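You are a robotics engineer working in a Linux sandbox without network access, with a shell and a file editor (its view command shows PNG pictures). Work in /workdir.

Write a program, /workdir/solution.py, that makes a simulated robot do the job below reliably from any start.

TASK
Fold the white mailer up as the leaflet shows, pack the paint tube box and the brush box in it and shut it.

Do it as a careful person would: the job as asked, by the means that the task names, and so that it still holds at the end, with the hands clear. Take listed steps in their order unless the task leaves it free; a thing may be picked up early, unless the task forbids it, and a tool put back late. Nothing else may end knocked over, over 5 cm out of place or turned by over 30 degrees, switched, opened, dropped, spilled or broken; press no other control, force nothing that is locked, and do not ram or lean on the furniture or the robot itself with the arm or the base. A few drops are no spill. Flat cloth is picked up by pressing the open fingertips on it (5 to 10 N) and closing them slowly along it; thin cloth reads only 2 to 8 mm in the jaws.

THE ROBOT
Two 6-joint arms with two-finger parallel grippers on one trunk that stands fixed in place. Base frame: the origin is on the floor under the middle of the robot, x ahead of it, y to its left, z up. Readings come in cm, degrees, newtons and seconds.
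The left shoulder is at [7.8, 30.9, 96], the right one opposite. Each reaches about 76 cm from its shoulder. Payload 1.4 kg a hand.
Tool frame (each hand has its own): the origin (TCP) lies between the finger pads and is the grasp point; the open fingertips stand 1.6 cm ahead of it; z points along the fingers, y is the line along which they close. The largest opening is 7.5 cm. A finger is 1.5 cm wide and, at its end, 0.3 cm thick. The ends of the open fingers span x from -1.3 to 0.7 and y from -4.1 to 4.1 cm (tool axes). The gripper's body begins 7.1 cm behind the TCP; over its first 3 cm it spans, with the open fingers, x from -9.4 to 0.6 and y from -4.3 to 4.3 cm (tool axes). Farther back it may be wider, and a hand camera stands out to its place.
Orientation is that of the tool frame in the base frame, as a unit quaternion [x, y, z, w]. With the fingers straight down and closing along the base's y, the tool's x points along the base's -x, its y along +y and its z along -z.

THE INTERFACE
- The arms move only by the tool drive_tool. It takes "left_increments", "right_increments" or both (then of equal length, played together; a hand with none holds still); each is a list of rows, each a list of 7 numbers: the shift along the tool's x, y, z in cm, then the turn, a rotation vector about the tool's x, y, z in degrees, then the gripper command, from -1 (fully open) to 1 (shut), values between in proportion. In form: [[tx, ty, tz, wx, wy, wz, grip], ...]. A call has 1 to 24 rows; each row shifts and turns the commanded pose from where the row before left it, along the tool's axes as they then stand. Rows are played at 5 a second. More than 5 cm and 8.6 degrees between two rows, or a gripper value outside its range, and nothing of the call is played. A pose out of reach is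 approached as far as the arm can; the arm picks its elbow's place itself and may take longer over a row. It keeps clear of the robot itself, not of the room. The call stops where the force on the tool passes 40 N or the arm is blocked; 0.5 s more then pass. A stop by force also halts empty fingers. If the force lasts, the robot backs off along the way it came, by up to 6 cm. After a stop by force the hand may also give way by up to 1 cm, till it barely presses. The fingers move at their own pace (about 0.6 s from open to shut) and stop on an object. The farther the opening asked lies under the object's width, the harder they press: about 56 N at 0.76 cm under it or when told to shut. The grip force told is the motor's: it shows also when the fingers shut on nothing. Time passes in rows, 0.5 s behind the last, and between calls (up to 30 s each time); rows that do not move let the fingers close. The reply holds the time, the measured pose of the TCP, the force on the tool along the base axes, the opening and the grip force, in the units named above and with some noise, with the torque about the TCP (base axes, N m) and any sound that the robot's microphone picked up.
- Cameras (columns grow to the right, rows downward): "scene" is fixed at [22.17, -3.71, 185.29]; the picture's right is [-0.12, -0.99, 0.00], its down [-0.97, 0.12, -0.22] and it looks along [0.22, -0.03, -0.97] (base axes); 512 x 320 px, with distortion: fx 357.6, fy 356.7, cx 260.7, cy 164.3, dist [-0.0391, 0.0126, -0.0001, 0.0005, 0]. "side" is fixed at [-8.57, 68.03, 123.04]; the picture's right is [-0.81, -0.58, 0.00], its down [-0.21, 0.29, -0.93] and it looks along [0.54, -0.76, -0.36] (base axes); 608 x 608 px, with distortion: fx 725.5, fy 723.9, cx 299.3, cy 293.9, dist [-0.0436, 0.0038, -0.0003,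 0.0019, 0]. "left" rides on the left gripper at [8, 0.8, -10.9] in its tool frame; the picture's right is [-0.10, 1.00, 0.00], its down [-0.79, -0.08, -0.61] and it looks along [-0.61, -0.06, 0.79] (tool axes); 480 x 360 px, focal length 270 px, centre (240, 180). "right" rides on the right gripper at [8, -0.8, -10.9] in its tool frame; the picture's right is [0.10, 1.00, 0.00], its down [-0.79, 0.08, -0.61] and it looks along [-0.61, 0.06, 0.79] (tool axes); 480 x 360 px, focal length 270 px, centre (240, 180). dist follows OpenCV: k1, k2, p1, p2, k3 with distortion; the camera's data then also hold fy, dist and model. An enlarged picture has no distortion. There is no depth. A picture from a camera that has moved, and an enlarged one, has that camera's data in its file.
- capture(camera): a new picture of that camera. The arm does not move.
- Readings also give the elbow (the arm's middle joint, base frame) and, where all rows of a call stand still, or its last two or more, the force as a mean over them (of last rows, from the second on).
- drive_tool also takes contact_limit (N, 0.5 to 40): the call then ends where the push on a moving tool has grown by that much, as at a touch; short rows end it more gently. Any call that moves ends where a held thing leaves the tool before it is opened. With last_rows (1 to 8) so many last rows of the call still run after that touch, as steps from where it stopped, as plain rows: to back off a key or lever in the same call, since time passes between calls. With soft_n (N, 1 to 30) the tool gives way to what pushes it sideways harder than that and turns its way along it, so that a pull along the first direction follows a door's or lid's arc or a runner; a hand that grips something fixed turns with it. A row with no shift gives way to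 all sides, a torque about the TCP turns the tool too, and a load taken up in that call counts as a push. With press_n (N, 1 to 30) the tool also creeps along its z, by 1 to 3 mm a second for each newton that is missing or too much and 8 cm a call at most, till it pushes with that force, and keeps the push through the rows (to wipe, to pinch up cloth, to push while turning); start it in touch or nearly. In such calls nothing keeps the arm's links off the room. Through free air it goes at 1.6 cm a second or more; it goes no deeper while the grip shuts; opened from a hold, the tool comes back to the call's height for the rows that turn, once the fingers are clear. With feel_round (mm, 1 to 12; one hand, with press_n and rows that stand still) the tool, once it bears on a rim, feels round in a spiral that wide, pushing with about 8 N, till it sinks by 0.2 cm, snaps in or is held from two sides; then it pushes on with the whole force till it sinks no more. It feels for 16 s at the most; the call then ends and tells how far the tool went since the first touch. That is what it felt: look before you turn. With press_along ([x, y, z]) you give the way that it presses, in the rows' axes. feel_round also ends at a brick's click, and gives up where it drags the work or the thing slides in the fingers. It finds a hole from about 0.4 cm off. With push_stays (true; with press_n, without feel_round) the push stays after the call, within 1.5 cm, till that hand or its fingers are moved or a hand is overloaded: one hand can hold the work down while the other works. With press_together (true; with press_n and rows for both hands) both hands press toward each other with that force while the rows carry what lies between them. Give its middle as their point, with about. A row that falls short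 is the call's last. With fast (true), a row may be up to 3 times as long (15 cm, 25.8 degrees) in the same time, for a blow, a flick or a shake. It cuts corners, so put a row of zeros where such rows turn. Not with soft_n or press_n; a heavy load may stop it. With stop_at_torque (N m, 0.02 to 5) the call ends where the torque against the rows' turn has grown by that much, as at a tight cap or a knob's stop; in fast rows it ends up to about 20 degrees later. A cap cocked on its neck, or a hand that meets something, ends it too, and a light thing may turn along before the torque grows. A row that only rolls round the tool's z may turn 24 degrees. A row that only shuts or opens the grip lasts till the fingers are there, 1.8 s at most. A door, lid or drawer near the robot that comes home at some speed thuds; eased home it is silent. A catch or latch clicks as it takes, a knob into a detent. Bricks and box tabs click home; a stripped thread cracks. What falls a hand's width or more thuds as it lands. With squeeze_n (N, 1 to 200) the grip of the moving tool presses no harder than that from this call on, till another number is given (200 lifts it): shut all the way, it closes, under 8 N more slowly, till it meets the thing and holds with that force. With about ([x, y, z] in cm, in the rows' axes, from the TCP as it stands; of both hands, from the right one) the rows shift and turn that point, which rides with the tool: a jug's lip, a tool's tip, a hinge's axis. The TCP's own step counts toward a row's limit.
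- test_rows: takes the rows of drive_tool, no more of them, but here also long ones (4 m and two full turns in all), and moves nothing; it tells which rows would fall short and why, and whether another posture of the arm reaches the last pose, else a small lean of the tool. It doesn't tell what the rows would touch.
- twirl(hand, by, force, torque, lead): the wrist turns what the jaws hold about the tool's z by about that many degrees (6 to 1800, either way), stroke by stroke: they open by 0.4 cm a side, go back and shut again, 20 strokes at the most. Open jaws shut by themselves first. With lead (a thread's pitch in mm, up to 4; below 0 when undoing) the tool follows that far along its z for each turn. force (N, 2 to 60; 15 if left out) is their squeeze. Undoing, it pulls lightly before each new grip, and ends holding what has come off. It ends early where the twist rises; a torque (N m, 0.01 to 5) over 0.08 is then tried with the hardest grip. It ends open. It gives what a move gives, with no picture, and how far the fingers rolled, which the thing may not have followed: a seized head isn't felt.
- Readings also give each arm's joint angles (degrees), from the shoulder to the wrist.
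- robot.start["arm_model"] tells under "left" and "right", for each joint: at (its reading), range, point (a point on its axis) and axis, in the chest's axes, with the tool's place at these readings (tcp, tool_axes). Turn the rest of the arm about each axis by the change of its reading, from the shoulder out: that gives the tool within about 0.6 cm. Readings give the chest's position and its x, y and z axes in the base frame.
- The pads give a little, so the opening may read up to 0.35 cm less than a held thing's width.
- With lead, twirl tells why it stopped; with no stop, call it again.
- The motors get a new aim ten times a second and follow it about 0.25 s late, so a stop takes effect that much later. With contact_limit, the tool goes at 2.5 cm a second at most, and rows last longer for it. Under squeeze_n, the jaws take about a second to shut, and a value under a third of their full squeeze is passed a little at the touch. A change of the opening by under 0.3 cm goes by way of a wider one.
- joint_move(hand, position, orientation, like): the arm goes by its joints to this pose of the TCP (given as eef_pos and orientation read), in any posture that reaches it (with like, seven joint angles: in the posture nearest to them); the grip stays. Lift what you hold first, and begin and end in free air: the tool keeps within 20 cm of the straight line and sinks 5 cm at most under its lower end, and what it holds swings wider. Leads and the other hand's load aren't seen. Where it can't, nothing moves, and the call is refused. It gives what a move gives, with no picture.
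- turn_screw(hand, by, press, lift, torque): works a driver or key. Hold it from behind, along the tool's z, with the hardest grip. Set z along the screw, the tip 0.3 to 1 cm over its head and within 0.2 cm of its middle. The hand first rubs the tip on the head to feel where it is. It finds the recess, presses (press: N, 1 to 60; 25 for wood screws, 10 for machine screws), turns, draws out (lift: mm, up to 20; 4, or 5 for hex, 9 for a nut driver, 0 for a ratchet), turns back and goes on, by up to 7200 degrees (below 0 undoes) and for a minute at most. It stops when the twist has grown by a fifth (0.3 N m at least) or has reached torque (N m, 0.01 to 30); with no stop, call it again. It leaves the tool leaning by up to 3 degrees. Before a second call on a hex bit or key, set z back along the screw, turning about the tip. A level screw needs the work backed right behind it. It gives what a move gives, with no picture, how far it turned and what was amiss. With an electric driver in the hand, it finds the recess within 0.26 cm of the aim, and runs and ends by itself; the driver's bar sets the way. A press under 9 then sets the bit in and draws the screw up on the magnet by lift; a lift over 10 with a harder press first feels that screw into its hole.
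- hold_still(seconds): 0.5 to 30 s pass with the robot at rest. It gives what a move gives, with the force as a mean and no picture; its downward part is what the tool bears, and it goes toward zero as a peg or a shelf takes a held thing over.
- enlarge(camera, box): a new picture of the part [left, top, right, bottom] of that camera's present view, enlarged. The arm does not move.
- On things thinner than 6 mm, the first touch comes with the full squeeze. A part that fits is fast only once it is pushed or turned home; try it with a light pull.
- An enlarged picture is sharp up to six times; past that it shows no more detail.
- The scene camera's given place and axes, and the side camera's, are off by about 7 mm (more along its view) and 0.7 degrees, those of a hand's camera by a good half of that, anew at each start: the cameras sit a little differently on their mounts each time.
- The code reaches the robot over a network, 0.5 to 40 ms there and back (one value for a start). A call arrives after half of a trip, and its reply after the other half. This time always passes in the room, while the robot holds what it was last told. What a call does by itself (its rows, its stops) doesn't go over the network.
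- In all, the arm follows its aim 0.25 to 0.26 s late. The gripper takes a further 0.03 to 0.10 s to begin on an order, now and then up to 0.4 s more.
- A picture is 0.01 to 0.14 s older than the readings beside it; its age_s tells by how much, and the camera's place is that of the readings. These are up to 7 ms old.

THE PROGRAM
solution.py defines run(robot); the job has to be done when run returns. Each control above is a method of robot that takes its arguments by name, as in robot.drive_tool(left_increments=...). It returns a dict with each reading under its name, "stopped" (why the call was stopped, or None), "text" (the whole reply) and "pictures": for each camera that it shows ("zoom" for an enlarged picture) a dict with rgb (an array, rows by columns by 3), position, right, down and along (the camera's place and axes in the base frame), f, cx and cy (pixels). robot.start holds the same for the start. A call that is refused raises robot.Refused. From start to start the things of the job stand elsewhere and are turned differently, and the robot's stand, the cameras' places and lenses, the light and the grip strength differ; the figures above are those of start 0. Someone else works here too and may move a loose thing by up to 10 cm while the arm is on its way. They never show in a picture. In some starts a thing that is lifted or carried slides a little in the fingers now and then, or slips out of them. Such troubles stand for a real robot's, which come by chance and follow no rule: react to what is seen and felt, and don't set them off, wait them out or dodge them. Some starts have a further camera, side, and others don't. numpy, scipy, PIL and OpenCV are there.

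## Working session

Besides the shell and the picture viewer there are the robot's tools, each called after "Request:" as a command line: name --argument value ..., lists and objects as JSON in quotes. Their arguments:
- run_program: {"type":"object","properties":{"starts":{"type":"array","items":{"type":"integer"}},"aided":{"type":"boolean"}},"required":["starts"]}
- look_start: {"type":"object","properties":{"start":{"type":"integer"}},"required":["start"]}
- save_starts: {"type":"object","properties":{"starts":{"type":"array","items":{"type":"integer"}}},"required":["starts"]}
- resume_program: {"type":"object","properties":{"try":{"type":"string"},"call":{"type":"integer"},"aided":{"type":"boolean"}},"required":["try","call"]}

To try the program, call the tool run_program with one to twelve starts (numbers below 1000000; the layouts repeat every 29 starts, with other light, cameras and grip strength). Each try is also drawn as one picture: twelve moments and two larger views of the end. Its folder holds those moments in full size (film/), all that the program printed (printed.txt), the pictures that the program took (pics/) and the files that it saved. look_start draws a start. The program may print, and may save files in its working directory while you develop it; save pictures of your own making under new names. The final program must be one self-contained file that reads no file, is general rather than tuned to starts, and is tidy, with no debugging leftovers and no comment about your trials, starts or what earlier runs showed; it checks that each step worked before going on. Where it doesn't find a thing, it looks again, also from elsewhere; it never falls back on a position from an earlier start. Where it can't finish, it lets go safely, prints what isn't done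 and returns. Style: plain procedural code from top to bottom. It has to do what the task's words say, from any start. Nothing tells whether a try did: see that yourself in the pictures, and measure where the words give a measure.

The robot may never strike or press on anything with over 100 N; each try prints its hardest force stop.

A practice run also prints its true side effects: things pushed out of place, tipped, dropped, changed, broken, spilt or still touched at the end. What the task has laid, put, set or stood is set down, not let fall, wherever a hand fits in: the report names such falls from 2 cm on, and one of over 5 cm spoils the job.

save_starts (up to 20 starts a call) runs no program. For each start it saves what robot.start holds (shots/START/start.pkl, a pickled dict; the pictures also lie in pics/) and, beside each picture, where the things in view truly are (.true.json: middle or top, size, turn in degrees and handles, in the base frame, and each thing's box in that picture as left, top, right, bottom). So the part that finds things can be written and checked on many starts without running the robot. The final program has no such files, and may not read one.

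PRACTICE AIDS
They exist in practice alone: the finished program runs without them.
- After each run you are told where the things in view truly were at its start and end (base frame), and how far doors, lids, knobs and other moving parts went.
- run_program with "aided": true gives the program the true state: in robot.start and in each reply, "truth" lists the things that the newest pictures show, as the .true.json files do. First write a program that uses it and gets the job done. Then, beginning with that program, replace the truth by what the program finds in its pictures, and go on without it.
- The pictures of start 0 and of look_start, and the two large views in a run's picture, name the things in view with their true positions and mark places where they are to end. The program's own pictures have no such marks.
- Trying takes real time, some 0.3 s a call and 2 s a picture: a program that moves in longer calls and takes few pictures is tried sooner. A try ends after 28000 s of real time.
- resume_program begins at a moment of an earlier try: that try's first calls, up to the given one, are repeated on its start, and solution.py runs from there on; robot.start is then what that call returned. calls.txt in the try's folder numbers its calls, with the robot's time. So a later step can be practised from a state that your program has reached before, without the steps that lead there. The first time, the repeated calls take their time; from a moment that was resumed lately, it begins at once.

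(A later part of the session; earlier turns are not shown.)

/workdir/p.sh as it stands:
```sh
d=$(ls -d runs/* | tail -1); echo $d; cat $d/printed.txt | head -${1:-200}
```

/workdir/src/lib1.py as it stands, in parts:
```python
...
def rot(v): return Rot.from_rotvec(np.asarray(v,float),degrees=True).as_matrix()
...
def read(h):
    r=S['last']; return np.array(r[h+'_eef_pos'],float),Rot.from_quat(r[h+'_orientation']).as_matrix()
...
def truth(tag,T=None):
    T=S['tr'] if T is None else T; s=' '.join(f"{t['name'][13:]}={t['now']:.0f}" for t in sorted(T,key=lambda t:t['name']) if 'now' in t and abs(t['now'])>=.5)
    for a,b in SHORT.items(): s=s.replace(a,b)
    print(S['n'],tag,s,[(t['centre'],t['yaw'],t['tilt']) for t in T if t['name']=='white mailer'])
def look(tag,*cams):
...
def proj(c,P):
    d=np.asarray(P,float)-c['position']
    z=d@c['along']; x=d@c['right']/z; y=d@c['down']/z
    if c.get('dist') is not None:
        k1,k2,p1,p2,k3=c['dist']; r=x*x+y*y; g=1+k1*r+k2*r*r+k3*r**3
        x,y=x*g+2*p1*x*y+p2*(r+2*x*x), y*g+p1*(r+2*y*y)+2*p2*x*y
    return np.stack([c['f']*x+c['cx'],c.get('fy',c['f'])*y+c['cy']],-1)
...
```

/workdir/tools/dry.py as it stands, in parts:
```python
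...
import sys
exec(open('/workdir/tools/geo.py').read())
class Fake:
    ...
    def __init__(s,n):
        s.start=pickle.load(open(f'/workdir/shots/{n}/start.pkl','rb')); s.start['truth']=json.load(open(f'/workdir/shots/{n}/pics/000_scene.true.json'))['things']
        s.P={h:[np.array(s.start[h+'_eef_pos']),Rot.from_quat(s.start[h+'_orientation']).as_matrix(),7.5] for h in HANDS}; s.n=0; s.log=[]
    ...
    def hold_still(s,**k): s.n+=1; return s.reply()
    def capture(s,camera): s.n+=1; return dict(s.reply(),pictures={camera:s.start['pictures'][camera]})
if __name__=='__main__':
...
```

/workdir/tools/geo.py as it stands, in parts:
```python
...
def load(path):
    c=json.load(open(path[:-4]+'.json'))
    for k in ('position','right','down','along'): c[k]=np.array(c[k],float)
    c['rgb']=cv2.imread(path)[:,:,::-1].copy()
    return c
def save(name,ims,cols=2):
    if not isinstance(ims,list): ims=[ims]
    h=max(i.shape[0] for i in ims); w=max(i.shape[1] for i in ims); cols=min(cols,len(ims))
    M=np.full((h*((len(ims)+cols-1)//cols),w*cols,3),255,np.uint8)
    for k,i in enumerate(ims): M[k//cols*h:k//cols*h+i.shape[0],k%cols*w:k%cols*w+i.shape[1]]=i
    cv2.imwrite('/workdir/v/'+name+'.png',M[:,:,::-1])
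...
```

```bash
cd /workdir && sh p.sh 70 | tail -n +12 | sed 's/L[a-z]*=[0-9] //g' | cut -c1-130
```

```text
12 deep Rin=6 Rout=12 Rtop=7 [([40.4, -3.7, 74.1], -92.0, 0)]
14 arc Rin=1 Rout=75 Rtop=1 [([40.4, -3.7, 74.1], -92.0, 0)]
16 free Rin=1 Rout=34 Rtop=1 [([40.4, -3.7, 74.1], -92.0, 0)]
18 arc r tip [ -0.22 -10.36   3.71] err [-0.22  0.28  0.29] F [ 0.9 -0.9 -0.6] gap 0.01 m32
19 arc 60 0 Rin=1 Rout=52 Rtop=1 [([40.4, -3.8, 74.1], -92.0, 0)]
21 free Rin=1 Rout=34 Rtop=1 [([40.4, -3.8, 74.1], -92.0, 0)]
22 arc r tip [-0.08 -8.71  4.23] err [-0.08 -0.01  0.08] F [ 1.7 -1.1 -1. ] gap 0.01 m43
23 arc 90 0 Rin=1 Rout=73 Rtop=1 [([40.4, -3.8, 74.1], -92.0, 0)]
25 free Rin=1 Rout=36 Rtop=1 [([40.4, -3.8, 74.1], -92.0, 0)]
26 arc r tip [-0.14 -8.78  4.12] err [-0.14 -0.08 -0.03] F [ 1.2 -0.9  0. ] gap 0.01 m43
27 arc 90 0 Rin=1 Rout=72 Rtop=1 [([40.4, -3.8, 74.1], -92.0, 0)]
29 free Rin=1 Rout=36 Rtop=1 [([40.4, -3.8, 74.1], -92.0, 0)]
30 arc r tip [ 0.01 -8.67  4.13] err [ 0.01  0.03 -0.02] F [ 0.4 -1.1  0.4] gap 0.01 m43
31 arc 90 20 Rin=1 Rout=75 Rtop=1 [([40.4, -3.8, 74.1], -92.0, 0)]
33 free Rin=1 Rout=42 Rtop=1 [([40.4, -3.8, 74.1], -92.0, 0)]
34 arc r tip [ 0.01 -6.81  3.65] err [ 0.01 -0.16 -0.16] F [ 0.5 -2.1 -0.4] gap 0.01 m55
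35 arc 120 0 Rin=1 Rout=100 Rtop=1 [([40.4, -3.8, 74.1], -92.0, 0)]
37 free Rin=1 Rout=48 Rtop=1 [([40.4, -3.8, 74.1], -92.0, 0)]
38 arc r tip [-0.07 -6.87  3.56] err [-0.07 -0.22 -0.25] F [ 0.4 -2.1 -0.6] gap 0.01 m55
39 arc 120 20 Rin=1 Rout=101 Rtop=1 [([40.4, -3.8, 74.1], -92.0, 0)]
41 free Rin=1 Rout=58 Rtop=1 [([40.4, -3.8, 74.1], -92.0, 0)]
42 arc r tip [-0.14 -5.31  2.74] err [-0.14 -0.06 -0.03] F [-1.5 -2.   1.2] gap 0.01 m57
43 arc 145 0 Rin=1 Rout=130 Rtop=1 [([40.4, -3.8, 74.1], -92.0, 0)]
45 free Rin=1 Rout=65 Rtop=1 [([40.4, -3.8, 74.1], -92.0, 0)]
46 arc r tip [-0.03 -4.72  2.42] err [-0.03 -0.18  0.85] F [-0.9 -3.   6.4] gap 0.01 m54
47 arc 165 0 Rin=1 Rout=140 Rtop=1 [([40.4, -3.8, 74.1], -92.0, 0)]
49 free Rin=1 Rout=72 Rtop=1 [([40.4, -3.8, 74.1], -92.0, 0)]
50 arc r tip [ 0.07 -4.38  2.53] err [ 0.07 -0.07  1.84] F [-3.  -4.4 13.8] gap 0.01 m50
51 arc 178 0 Rin=1 Rout=141 Rtop=1 [([40.4, -3.8, 74.1], -92.0, 0)]
53 free Rin=1 Rout=78 Rtop=1 [([40.4, -3.8, 74.1], -92.0, 0)]
54 arc r tip [-0.07 -4.33  2.56] err [-0.07 -0.02  1.87] F [-2.4 -4.2 13.9] gap 0.01 m49
55 arc 178 20 Rin=1 Rout=141 Rtop=1 [([40.4, -3.8, 74.1], -92.0, 0)]
57 free Rin=1 Rout=84 Rtop=1 [([40.4, -3.8, 74.1], -92.0, 0)]
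58 later Rin=1 Rout=84 Rtop=1 [([40.4, -3.8, 74.1], -92.0, 0)]
59 later Rin=1 Rout=84 Rtop=1 [([40.4, -3.8, 74.1], -92.0, 0)]
```

```bash
cd /workdir && cat > /tmp/t.py <<'EOF'
exec(open('/workdir/tools/geo.py').read())
ims=[]
for n in range(20):
    st=pickle.load(open(f'/workdir/shots/{n}/start.pkl','rb')); c=st['pictures']['scene']
    T={}
    for f in glob.glob(f'/workdir/shots/{n}/pics/*.true.json'): T.update({t['name']:t for t in json.load(open(f))['things']})
    k=2.6; X,Y=np.mgrid[90:10:-1/k,55:-55:-1/k]
    q=proj(c,np.stack([X,Y,np.full_like(X,74)],-1)).astype(np.float32)
    im=cv2.remap(c['rgb'],q[...,0],q[...,1],cv2.INTER_LINEAR)
    cv2.drawMarker(im,(int(55*k),int(50*k)),(255,0,255),0,8); cv2.putText(im,str(n),(2,14),0,.5,(255,255,0),1); ims.append(im)
    m=T.get('white mailer'); s='%2d '%n
    if m:
        o=np.array(m['centre']); Rb=rot([0,0,m['yaw']+90]); s+='floor %5.1f %5.1f yaw %4.0f '%(o[0],o[1],m['yaw']+90)
        for nm in ('paint tube box','brush box'):
            if nm in T: t=T[nm]; b=Rb.T@(np.array(t['centre'])-o); s+='| %s xy %4.0f %4.0f yaw %4.0f uv %5.1f %5.1f rel %4.0f '%(nm[:5],*t['centre'][:2],t['yaw']%180,b[0],b[1],(t['yaw']-m['yaw']-90)%180)
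    print(s)
save('a',ims,5)
EOF
python3 /tmp/t.py
```

```text
 0 floor  41.1  -4.9 yaw   -1 | paint xy   56  -25 yaw   47 uv  15.2 -20.1 rel   48 | brush xy   57   11 yaw  119 uv  15.2  16.6 rel  120 
 1 floor  46.3   4.8 yaw    1 | paint xy   60  -16 yaw   62 uv  13.3 -20.5 rel   61 | brush xy   60   22 yaw  128 uv  13.7  16.8 rel  127 
 2 floor  48.6   7.9 yaw  -21 | paint xy   60   -9 yaw   21 uv  16.3 -11.6 rel   42 | brush xy   49   36 yaw  138 uv  -9.8  26.0 rel  159 
 3 floor  46.5   9.5 yaw  -12 | paint xy   61  -14 yaw    5 uv  19.3 -20.4 rel   17 | brush xy   62   25 yaw  166 uv  12.2  18.6 rel  178 
 4 floor  32.0   8.4 yaw   10 | paint xy   51   -9 yaw   46 uv  15.5 -20.1 rel   36 | brush xy   40   28 yaw  163 uv  11.8  18.2 rel  153 
 5 floor  37.4   7.3 yaw    2 | paint xy   52  -11 yaw   28 uv  13.8 -18.4 rel   26 | brush xy   51   28 yaw  148 uv  14.6  20.5 rel  146 
 6 floor  45.8  -4.6 yaw   23 | paint xy   63  -13 yaw   11 uv  12.8 -15.0 rel  168 | brush xy   43   20 yaw  153 uv   6.9  24.0 rel  130 
 7 floor  28.4   5.0 yaw  -18 | paint xy   43  -15 yaw   46 uv  20.0 -14.2 rel   64 | brush xy   42   26 yaw  132 uv   6.4  24.7 rel  150 
 8 floor  31.9  -2.1 yaw  -20 | paint xy   49  -20 yaw   32 uv  22.0 -10.6 rel   52 | brush xy   49   18 yaw  166 uv   9.2  25.0 rel    6 
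 9 floor  42.7   1.8 yaw    8 | paint xy   53  -17 yaw   56 uv   7.2 -19.9 rel   48 | brush xy   59   22 yaw  150 uv  19.4  18.0 rel  142 
10 floor  37.7  -2.8 yaw    1 | paint xy   50  -23 yaw   27 uv  12.1 -20.1 rel   26 | brush xy   56   18 yaw  134 uv  18.9  20.1 rel  133 
11 floor  40.1  12.0 yaw  -22 | paint xy   55   -7 yaw   37 uv  21.2 -12.0 rel   59 | brush xy   61   30 yaw  117 uv  12.6  24.5 rel  139 
12 floor  36.7  13.3 yaw  -27 | paint xy   50   -6 yaw   32 uv  21.2 -11.2 rel   59 | brush xy   53   34 yaw  128 uv   5.0  25.4 rel  155 
13 floor  43.4  -4.2 yaw    7 | paint xy   50  -25 yaw   14 uv   3.8 -21.6 rel    7 | brush xy   56   20 yaw  172 uv  16.0  22.7 rel  165 
14 floor  29.6   8.1 yaw  -10 | paint xy   43  -16 yaw  178 uv  17.5 -21.8 rel    8 | brush xy   44   27 yaw  163 uv  10.5  21.5 rel  173 
15 floor  49.0   3.8 yaw    1 | paint xy   65  -13 yaw   59 uv  16.0 -17.4 rel   58 | brush xy   57   26 yaw  135 uv   8.3  22.0 rel  134 
16 floor  46.7  13.9 yaw  -18 | paint xy   63  -10 yaw   36 uv  22.8 -17.4 rel   54 | brush xy   64   34 yaw    6 uv  10.0  24.6 rel   24 
17 floor  38.4  11.6 yaw    1 | paint xy   48  -16 yaw   30 uv   8.7 -27.9 rel   29 | brush xy   54   28 yaw  135 uv  16.2  16.1 rel  134 
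18 floor  33.4  14.0 yaw  -27 | paint xy   56   -5 yaw   40 uv  29.1  -6.4 rel   67 | brush xy   54   28 yaw  146 uv  12.0  21.7 rel  173 
19 floor  42.1  -0.9 yaw   21 | paint xy   59  -20 yaw   54 uv   8.5 -24.1 rel   33 | brush xy   64   24 yaw  115 uv  29.3  15.1 rel   94 
```

View /workdir/v/a.png

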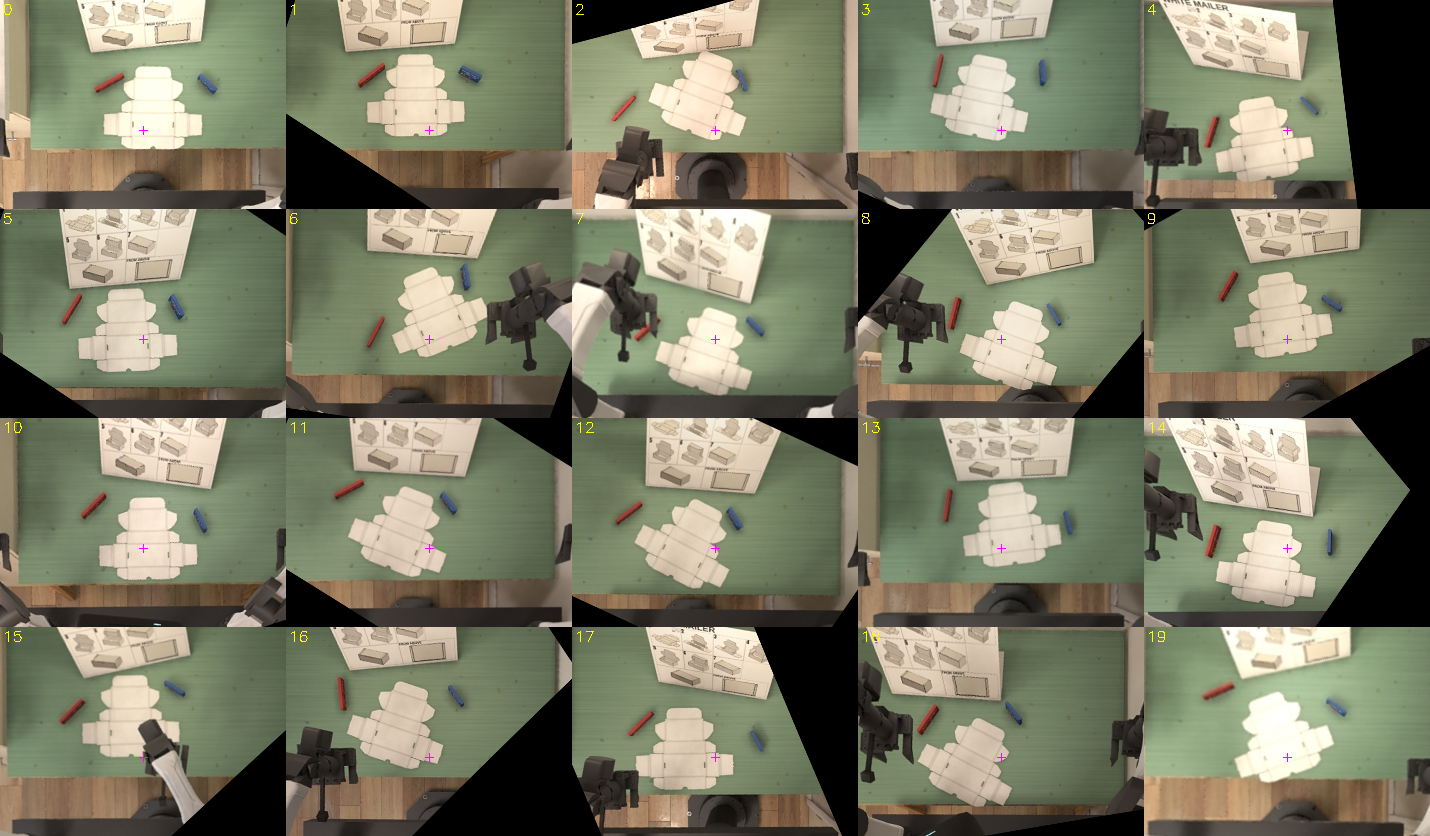

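```bash
cd /workdir; ls; ls src tools; wc -l src/* tools/*; cat b.sh p.sh; cat src/lib1.py
```

```text
__pycache__
b.sh
p.sh
pics
runs
shots
solution.py
src
start0
tools
v
src:
e1.py
e2.py
e3.py
e4.py
kin.py
lib0.py
lib1.py
vis0.py

tools:
an1.py
an2.py
dev.py
dry.py
geo.py
mont.py
ortho.py
   27 src/e1.py
   23 src/e2.py
   17 src/e3.py
   28 src/e4.py
   23 src/kin.py
  105 src/lib0.py
  141 src/lib1.py
  124 src/vis0.py
   10 tools/an1.py
   31 tools/an2.py
   13 tools/dev.py
   29 tools/dry.py
  113 tools/geo.py
   17 tools/mont.py
   19 tools/ortho.py
  720 total
cat src/lib1.py src/kin.py src/vis0.py src/$1.py > solution.py; python3 -m py_compile solution.py
d=$(ls -d runs/* | tail -1); echo $d; cat $d/printed.txt | head -${1:-200}
import time, pickle
import numpy as np, cv2
from scipy.spatial.transform import Rotation as Rot
np.set_printoptions(precision=2,suppress=True,linewidth=200)
S={}
HANDS=('left','right'); L_,R_=HANDS
SIDE={'left':1,'right':-1}
TIP=np.array([0.0,0,1.45])
LAG_UP=np.array([.29,.58,.52,.42,.38,.42]); LAG_DOWN=np.array([.29,.95,.55,.42,.4,.38])
def unit(v):
    v=np.asarray(v,float); return v/np.linalg.norm(v)
def rot(v): return Rot.from_rotvec(np.asarray(v,float),degrees=True).as_matrix()
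def rvec(R): return Rot.from_matrix(R).as_rotvec(degrees=True)
def frame(z,x=None,y=None):
    z=unit(z)
    if y is None: y=np.cross(z,x)
    x=unit(np.cross(y,z)); return np.stack([x,np.cross(z,x),z],1)
def ori(az,tilt,xaz):
    a,b=np.radians([az,xaz])
    return rot(np.array([np.sin(a),-np.cos(a),0])*tilt)@frame([0,0,-1],x=[np.cos(b),np.sin(b),0])
def read(h):
    r=S['last']; return np.array(r[h+'_eef_pos'],float),Rot.from_quat(r[h+'_orientation']).as_matrix()
def true_pose(h,q,cal=None):
    cal=S[h]['cal'] if cal is None else cal
    p,R=fk(h,q+cal[:6]); R=R@rot(cal[9:12]); return p+cal[6:9]+R@TIP,R
def joints_for(h,tip,R):
    cal=S[h]['cal']; q,m=ik(h,tip-R@TIP-cal[6:9],R@rot(-cal[9:12])); q=q-cal[:6]
    return q,min(m,(q-LIM[:,0]).min(),(LIM[:,1]-q).min())
def now(h): return true_pose(h,ik(h,*read(h))[0])
def tob(p,R=None):
    o,Rb=S['box']; return Rb.T@(p-o) if R is None else (Rb.T@(p-o),Rb.T@R)
def tipb(h): return tob(now(h)[0])
def rebase(h):
    H=S[h]; H['cmd']=read(h); H['aim']=now(h); H['q']=ik(h,*read(h))[0]; H['lead']=np.zeros(6); H['F']=np.zeros(3)
def begin(robot):
    S['robot']=robot; S['last']=robot.start; S['n']=0
    for h in HANDS:
        S[h]={'cal':np.zeros(12),'shots':[],'g':1-2*robot.start[h+'_finger_gap']/7.5 if .3<robot.start[h+'_finger_gap']<7.3 else (-1. if robot.start[h+'_finger_gap']>7 else 1.)}; rebase(h)
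def gap(x): return float(np.clip(1-2*x/7.5,-1,1))
def B(tip,R=None,g=None,F=None):
    o,Rb=S['box']; return (None if tip is None else o+Rb@np.array(tip,float),None if R is None else Rb@R,g,None if F is None else Rb@np.array(F,float))
KP=np.array([80,80,80,10,10,10.])
def jac(h,q):
    p,R=fk(h,q); J=[]
    for d in np.eye(6)*.01:
        p2,R2=fk(h,q+d); J.append((p2+R2@TIP-p-R@TIP)/np.radians(.01)/100)
    return np.array(J)
def go(left=None,right=None,step=2.5,turn=6.0,n=1,hold=0,ff=1.0,**kw):
    T={h:(t if isinstance(t,list) else [t]) for h,t in (('left',left),('right',right)) if t is not None}
    K=max(len(t) for t in T.values()); way={h:[] for h in T}; cur={h:(*S[h]['aim'],S[h]['g'],S[h]['F']) for h in T}
    for k in range(K):
        N=n; nxt={}
        for h,t in T.items():
            t=t[min(k,len(t)-1)]; t=tuple(t)+(None,)*(4-len(t))
            nxt[h]=[a if b is None else b for a,b in zip(cur[h],t)]
            N=max(N,int(np.ceil(np.linalg.norm(nxt[h][0]-cur[h][0])/step-1e-6)),int(np.ceil(np.linalg.norm(rvec(cur[h][1].T@nxt[h][1]))/turn-1e-6)))
        for h in T:
            p,R,g,F=cur[h]; w=rvec(R.T@nxt[h][1])
            way[h]+=[(p+(nxt[h][0]-p)*f,R@rot(w*f),nxt[h][2],F+(nxt[h][3]-F)*f) for f in np.arange(1,N+1)/N]
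        cur=nxt
    rows={}
    for h in T:
        H=S[h]; rows[h]=[]; p0,R0=H['cmd']; worst=99
        for tip,R,g,F in way[h]+[way[h][-1]]*hold:
            q,m=joints_for(h,tip,R); d=q-H['q']; worst=min(worst,m)
            H['lead']=np.clip(H['lead']+d*6,-LAG_DOWN*ff,LAG_UP*ff); H['q']=q
            p,Rc=fk(h,q+H['lead']+(np.degrees(jac(h,q)@F/KP) if F.any() else 0))
            rows[h].append([*map(float,R0.T@(p-p0)),*map(float,rvec(R0.T@Rc)),float(g)]); p0,R0=p,Rc
        if worst<2.5: print('MARGIN',h,worst,q)
        H['cmd']=(p0,R0); H['aim']=(tip,R); H['g']=g; H['F']=F
    for i in range(0,len(rows[h]),24):
        r=S['last']=S['robot'].drive_tool(**{h+'_increments':rows[h][i:i+24] for h in T},**kw); S['n']+=1
        odd=[l for l in r['text'].split('\n') if not l.startswith(('clock','left_','right_','chest','truth','left joints allow','right joints allow'))]
        if odd: print(S['n'],'TEXT',odd)
        if r['stopped']:
            for h in T: rebase(h)
            break
    return r
def show(tag,hs=HANDS):
    r=S['last']
    for h in hs:
        print(S['n'],tag,h[0],'tip',tipb(h),'err',S['box'][1].T@(now(h)[0]-S[h]['aim'][0]),'F',(S['box'][1].T@r[h+'_wrist_force']).round(1),'gap',r[h+'_finger_gap'],'m%.0f'%ik(h,*read(h))[1])
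def cap(c):
    S['n']+=1; r=S['robot'].capture(camera=c); S['tr']=r.get('truth',[]); return r['pictures'][c]
SHORT={'right ':'R','left ':'L','front ear':'fe','back ear':'be','outer wall':'out','inner wall':'in','wall top':'top',' wall':'','lid wing':'wing'}
def truth(tag,T=None):
    T=S['tr'] if T is None else T; s=' '.join(f"{t['name'][13:]}={t['now']:.0f}" for t in sorted(T,key=lambda t:t['name']) if 'now' in t and abs(t['now'])>=.5)
    for a,b in SHORT.items(): s=s.replace(a,b)
    print(S['n'],tag,s,[(t['centre'],t['yaw'],t['tilt']) for t in T if t['name']=='white mailer'])
def look(tag,*cams):
    T={}
    for c in cams or ('right',):
        cap(c); T.update({t['name']:t for t in S['tr']})
    S['tr']=list(T.values()); truth(tag)
def true_box():
    t=[t for t in S['tr'] if t['name']=='white mailer'][0]
    S['box']=(np.array([*t['centre'][:2],74]),rot([0,0,t['yaw']+90]))
def proj(c,P):
    d=np.asarray(P,float)-c['position']
    z=d@c['along']; x=d@c['right']/z; y=d@c['down']/z
    if c.get('dist') is not None:
        k1,k2,p1,p2,k3=c['dist']; r=x*x+y*y; g=1+k1*r+k2*r*r+k3*r**3
        x,y=x*g+2*p1*x*y+p2*(r+2*x*x), y*g+p1*(r+2*y*y)+2*p2*x*y
    return np.stack([c['f']*x+c['cx'],c.get('fy',c['f'])*y+c['cy']],-1)
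def zoom(cam,P,rad):
    c=S.setdefault('cam_'+cam,None) or cap(cam); S['cam_'+cam]=c
    q=proj(c,P); w=rad*c['f']/((np.array(P)-c['position'])@c['along']); H,W=c['rgb'].shape[:2]
    wx=w*W/H
    b=[int(max(0,q[0]-wx)),int(max(0,q[1]-w)),int(min(W,q[0]+wx)),int(min(H,q[1]+w))]
    S['n']+=1; r=S['robot'].enlarge(camera=cam,box=b); S['tr']=r.get('truth',[])
    return r['pictures']['zoom']
def hand_cam(h):
    c=cap(h); p,R=read(h); tip,Rt=now(h)
    if 'mount' not in S[h]:
        m=mount(c,p,R); print('mount',h,m); S[h]['mount']=m[0]
    c['position']=tip+Rt@(R.T@(c['position']-p)+S[h]['mount']-TIP)
    for k in ('right','down','along'): c[k]=Rt@R.T@c[k]
    return c
def calib(h,ang={},names=None):
    o,Rb=S['box']; c=hand_cam(h); tip,R=now(h); H=S[h]
    x,cc,q,m=fit_cam(cam_in(c,o,Rb),ang,tob(tip),names)
    H['shots'].append((ik(h,*read(h))[0],tip+Rb@x[:3],rot(Rb@x[3:])@R))
    def res(cal):
        e=[cal/([1.5]*6+[1.]*3+[.5]*3)]
        for qq,p,R in H['shots']:
            p2,R2=true_pose(h,qq,cal); e+=[(p2-p)/.1,rvec(R2@R.T)/.25]
        return np.concatenate(e)
    H['cal']=least_squares(res,H['cal']).x; H['aim']=true_pose(h,H['q'])
    print('calib',h,x,q[:2])
def setup():
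    S['tr']=S['robot'].start['truth']; true_box()
    for k,(tip,a) in enumerate((([0,7,8],(90,22,180)),([0,9,5],(60,25,130)),([0,12,5],(20,15,220)))):
        go(**{h:B(np.array(tip)*[1,s,1],ori(-a[0]*s,a[1],a[2]*s),-1) for h,s in SIDE.items()})
        for h in HANDS: calib(h)
    print('CAL',{h:(S[h]['cal'].round(3).tolist(),S[h]['mount'].round(3).tolist()) for h in HANDS})

def preset(cal):
    S['tr']=S['robot'].start['truth']; true_box()
    for h in HANDS: S[h]['cal']=np.array(cal[h][0]); S[h]['mount']=np.array(cal[h][1]); rebase(h)
CAL0={'left': ([-0.24, 0.211, 0.589, 2.372, -0.346, -0.451, 1.328, 0.081, -0.125, 0.142, 0.245, 0.118], [0.818, -0.06, -0.532]), 'right': ([-0.871, -0.258, 0.51, 0.057, 0.06, 1.094, -0.012, 0.38, -0.094, -0.107, 0.411, 0.138], [-0.257, 0.382, 0.563])}
Z3=(0,0,0)
```

```bash
cd /workdir; cat src/kin.py src/vis0.py
```

```text
LIM=np.array([[-148,173],[-88,118],[2,175],[-88,88],[2,178],[-118,118]],float)
def ik(h,p,R):
    s=1 if h=='left' else -1
    W=np.asarray(p,float)-4.45*R[:,0]-16.62*R[:,2]-[6,30*s,96]
    yaw=np.arctan2(W[1],W[0]); e=np.array([np.cos(yaw),np.sin(yaw),0]); n=np.array([-e[1],e[0],0])
    z=R[:,2]; a=np.arctan2(z@e,z[2])%(2*np.pi); d=np.sin(a)*e+[0,0,np.cos(a)]
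    r,hh=(W-7.4*d)@e-2.0,(W-7.4*d)[2]
    L=np.hypot(r,hh); c=(L*L-26.4**2-25.22**2)/(2*26.4*25.22)
    el=np.arccos(np.clip(c,-1,1))
    q2=np.arctan2(r,hh)-np.arctan2(25.22*np.sin(el),26.4+25.22*np.cos(el))
    q4=np.degrees(el)+13.77; q2=np.degrees(q2)
    x0=np.cross(n,d); q7=np.degrees(np.arctan2(R[:,0]@np.cross(z,x0),R[:,0]@x0))
    q=np.array([-s*np.degrees(yaw),q2,q4,np.degrees(a)-q2-q4,90+s*np.degrees(np.arcsin(z@n)),-s*q7])
    m=min((q-LIM[:,0]).min(),(LIM[:,1]-q).min(),(51.62-L)*10)
    return q,m
def fk(h,q):
    s=1 if h=='left' else -1
    yaw=np.radians(-s*q[0]); e=np.array([np.cos(yaw),np.sin(yaw),0]); n=np.array([-e[1],e[0],0])
    way=lambda a:np.sin(np.radians(a))*e+[0,0,np.cos(np.radians(a))]
    d=way(q[1]+q[2]+q[3]); W=np.array([6,30*s,96])+2*e+26.4*way(q[1])+25.22*way(q[1]+q[2]-13.77)+7.4*d
    b=np.radians(s*(q[4]-90)); z=np.cos(b)*d+np.sin(b)*n
    x=rot(-s*q[5]*z)@np.cross(n,d); R=np.stack([x,np.cross(z,x),z],1)
    return W+4.45*x+16.62*z,R
from scipy.optimize import least_squares
def mirror(P): return [(u,-v) for u,v in P[::-1]]
def both(P): return P+mirror(P)
EAR=[(4.75,8.0),(4.75,11.55),(5.15,11.95),(7.5,11.95),(8.95,9.45),(9.02,8.0)]
PANELS={'floor':(None,None,None,both([(-4.4,8.3),(4.4,8.3)])),
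 'front':('floor',(-4.4,0),(0,1),both([(-8.2,0.2),(-8.5,0.8),(-9.27,1.08),(-9.27,8.0),(-4.4,8.0)])),
 'back':('floor',(4.4,0),(0,-1),both([(4.4,8.0),(9.3,8.0)])),
 'lid':('back',(9.3,0),(0,-1),both([(9.3,7.27),(17.8,7.27)])),
 'tuck':('lid',(17.8,0),(0,-1),both([(17.8,6.73),(19.9,6.73),(20.7,6.6),(21.4,6.1),(21.9,5.4),(22.05,4.6)]))}
for _s,_n in ((1,'L'),(-1,'R')):
    _f=(lambda P:P) if _s>0 else mirror
    PANELS['fear'+_n]=('front',(0,8.0*_s),(_s,0),_f([(-u,v) for u,v in EAR[::-1]]))
    PANELS['bear'+_n]=('back',(0,8.0*_s),(_s,0),_f(EAR))
    PANELS['outer'+_n]=('floor',(0,8.3*_s),(_s,0),_f([(-4.4,8.3),(-4.53,9.0),(-4.53,13.25),(4.53,13.25),(4.53,9.0),(4.4,8.3)]))
    PANELS['top'+_n]=('outer'+_n,(0,13.25*_s),(_s,0),_f([(-4.12,13.25),(-4.1,13.9),(4.1,13.9),(4.12,13.25)]))
    PANELS['inner'+_n]=('top'+_n,(0,13.9*_s),(_s,0),_f([(-4.1,13.9),(-3.8,18.55),(-1.1,18.55),(-0.85,18.85),(0.85,18.85),(1.1,18.55),(3.8,18.55),(4.1,13.9)]))
    PANELS['wing'+_n]=('lid',(0,7.27*_s),(_s,0),_f([(9.55,7.27),(9.62,7.75),(9.95,8.5),(10.5,9.25),(11.2,9.95),(12.1,10.6),(13.1,11.2),(15.7,11.2),(17.05,7.27)]))
SLOTS=[[(-1.08,7.88),(-1.08,7.42),(1.08,7.42),(1.08,7.88)]]
SLOTS.append(mirror(SLOTS[0]))
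def place(ang):
    T={'floor':(np.eye(3),np.array([0,0,.15]))}
    for k,(par,pt,ax,_) in PANELS.items():
        if par:
            R,t=T[par]; Q=rot(np.array([*ax,0.])*ang.get(k,0)); c=np.array([*pt,0.])
            T[k]=(R@Q,t+R@(c-Q@c))
    return T
def inside(P,q):
    P=np.array(P); a=P[:,None]; b=np.roll(P,-1,0)[:,None]
    cr=(a[...,1]>q[:,1])!=(b[...,1]>q[:,1])
    x=a[...,0]+(q[:,1]-a[...,1])*(b[...,0]-a[...,0])/np.where(cr,b[...,1]-a[...,1],1)
    return (cr&(q[:,0]<x)).sum(0)%2==1
def samples(step=0.35):
    out={}
    for k,(par,_,_,P) in PANELS.items():
        rows=[]
        for Q in [P]+(SLOTS if par is None else []):
            Q=np.array(Q,float)
            for a,b in zip(Q,np.roll(Q,-1,0)):
                L=np.linalg.norm(b-a); d=(b-a)/L; n=max(1,int(L/step))
                for t in (np.arange(n)+.5)/n:
                    if L>1.2 and min(t,1-t)*L<.2: continue
                    rows.append([*(a+t*(b-a)),-d[1],d[0]])
        rows=np.array(rows); free=np.ones(len(rows),bool)
        for k2 in PANELS:
            if k2!=k and (PANELS[k2][0]==k or par==k2): free&=~inside(PANELS[k2][3],rows[:,:2]+.05*rows[:,2:])
        out[k]=rows[free]
    return out
EDGES=samples()
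def seen_edges(ang,eye,names=None):
    T=place(ang); P=[];N=[];K=[];F=[]
    for k in names or PANELS:
        R,t=T[k]; e=EDGES[k]
        if not len(e): continue
        face=.15*np.sign((R.T@(eye-t))[2])
        f=np.c_[e[:,:2],np.full(len(e),face)]; p=f@R.T+t; ok=np.ones(len(e),bool)
        for k2 in PANELS:
            if k2==k: continue
            R2,t2=T[k2]; a=R2.T@(eye-t2); b=(p-t2)@R2
            for w in (-.14,.14):
                s=(w-a[2])/(b[:,2]-a[2]+1e-9)
                ok&=~((s>0)&(s<.995)&inside(PANELS[k2][3],(a+s[:,None]*(b-a))[:,:2]))
        P.append(p[ok]);N.append(np.c_[e[ok,2:],np.zeros(ok.sum())]@R.T);K+=[k]*ok.sum();F.append(f[ok])
    return np.vstack(P),np.vstack(N),np.array(K),np.vstack(F)
def grab(im,q):
    return cv2.remap(im,(q[...,0]-.5).astype(np.float32),(q[...,1]-.5).astype(np.float32),cv2.INTER_LINEAR,borderMode=cv2.BORDER_CONSTANT,borderValue=np.nan)
def cam_in(c,o,Rb):
    d=dict(c); d['position']=Rb.T@(c['position']-o)
    for k in ('right','down','along'): d[k]=Rb.T@c[k]
    return d
def nudged(c,x,piv):
    Q=rot(x[3:6]); d=dict(c); d['position']=piv+Q@(c['position']-piv)+x[:3]
    for k in ('right','down','along'): d[k]=Q@c[k]
    return d
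def fit_cam(c,ang,piv,names=None,ranges=(30,20,12,8,5,3,3),prior=(1,1,1,4,4,4),x0=None):
    im=c['rgb'].astype(np.float32); g=cv2.GaussianBlur(im[...,0]*.6+im[...,2]*.4,(0,0),.7)
    white=np.percentile(g,97)
    x=np.zeros(6) if x0 is None else np.array(x0,float)
    for r in ranges:
        cc=nudged(c,x,piv); P,N,K,_=seen_edges(ang,cc['position'],names)
        ok=(P-cc['position'])@cc['along']>2; P,N=P[ok],N[ok]
        q=proj(cc,P); t=proj(cc,P+.05*np.cross(N,[0,0,1])+1e-4)-q; n=proj(cc,P+.05*N)-q
        n=np.c_[-t[:,1],t[:,0]]*np.sign(-t[:,1]*n[:,0]+t[:,0]*n[:,1])[:,None]; n/=np.linalg.norm(n,axis=1)[:,None]
        s=np.arange(-r-2,r+2.01,.5); pr=grab(g,q[:,None]+s[None,:,None]*n[:,None])
        d=np.nan_to_num(pr[:,:-4]-pr[:,4:]); d*=np.nan_to_num(pr[:,:-4])>.6*white
        d=np.minimum(d,1e3)*(1-.5*np.abs(s[2:-2])/r)
        j=d.argmax(1).clip(1,d.shape[1]-2); i=np.arange(len(j)); best=d[i,j]
        off=s[2:-2][j]+.25*(d[i,j-1]-d[i,j+1])/(d[i,j-1]+d[i,j+1]-2*best-1e-6)
        ok=(best>.08*white)&(np.abs(off)<r)&(np.nan_to_num(pr[i,np.minimum(j+9,len(s)-1)])>.33*white)|(best>.1*white)&(r<6)&(np.abs(off)<r)&(np.nan_to_num(pr[:,-1])>.3*white)
        P,n,m=P[ok],n[ok],(q+off[:,None]*n)[ok]
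        sc=max(.5,r/6)
        def res(x):
            e=((proj(nudged(c,x,piv),P)-m)*n).sum(1)/sc
            return np.r_[e/np.sqrt(1+np.abs(e))*.5,x/np.array(prior)]
        x=least_squares(res,x,max_nfev=15).x
    e=((proj(nudged(c,x,piv),P)-m)*n).sum(1)
    return x,nudged(c,x,piv),(len(e),float(np.mean(np.abs(e)<1)),float(np.median(np.abs(e)))),m
def draw(c,ang,up=2,pts=None):
    im=cv2.resize(c['rgb'],None,fx=up,fy=up,interpolation=cv2.INTER_CUBIC)
    P=seen_edges(ang,c['position'])[0]; P=P[(P-c['position'])@c['along']>2]
    for q in proj(c,P): cv2.circle(im,(int(q[0]*up),int(q[1]*up)),1,(255,0,0),-1)
    if pts is not None:
        for q in pts: cv2.circle(im,(int(q[0]*up),int(q[1]*up)),1,(0,0,255),-1)
    return im
def apexes(c,p,R):
    g=c['rgb'][...,1].astype(np.float32); out=[]
    for y in (-3.85,3.85):
        q=proj(c,p+R@[.6,y,1.3]); x0,y0=int(q[0])-30,int(q[1])-30
        w=cv2.resize(g[y0:y0+70,x0:x0+60],None,fx=5,fy=5,interpolation=cv2.INTER_CUBIC)
        th=(np.percentile(w[-60:],20)+np.percentile(w[:100],25))/2
        for it in range(3):
            n,lab=cv2.connectedComponents((w<th).astype(np.uint8))
            k=np.bincount(lab[-1],minlength=n); k[0]=0; r,cc=np.nonzero(lab==k.argmax())
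            top=r.min(); col=cc[r<top+8].mean()
            if top<25 or k.max()==0: return None
            th=(np.percentile(w[top-25:top+10,max(0,int(col)-25):int(col)+25],35)+np.median(w[r[r<top+40],cc[r<top+40]]))/2
        out.append([x0+(col+.5)/5,y0+top/5])
    return np.array(out)
APEX=np.array([.6,3.86,1.3])
def mount(c,p,R):
    m=apexes(c,p,R)
    if m is None: return None
    P=p+(APEX*[[1,-1,1],[1,1,1]])@R.T
    s=least_squares(lambda x:(proj(c,P-R@x)-m).ravel(),np.zeros(3))
    return s.x,np.abs(s.fun).max()
```

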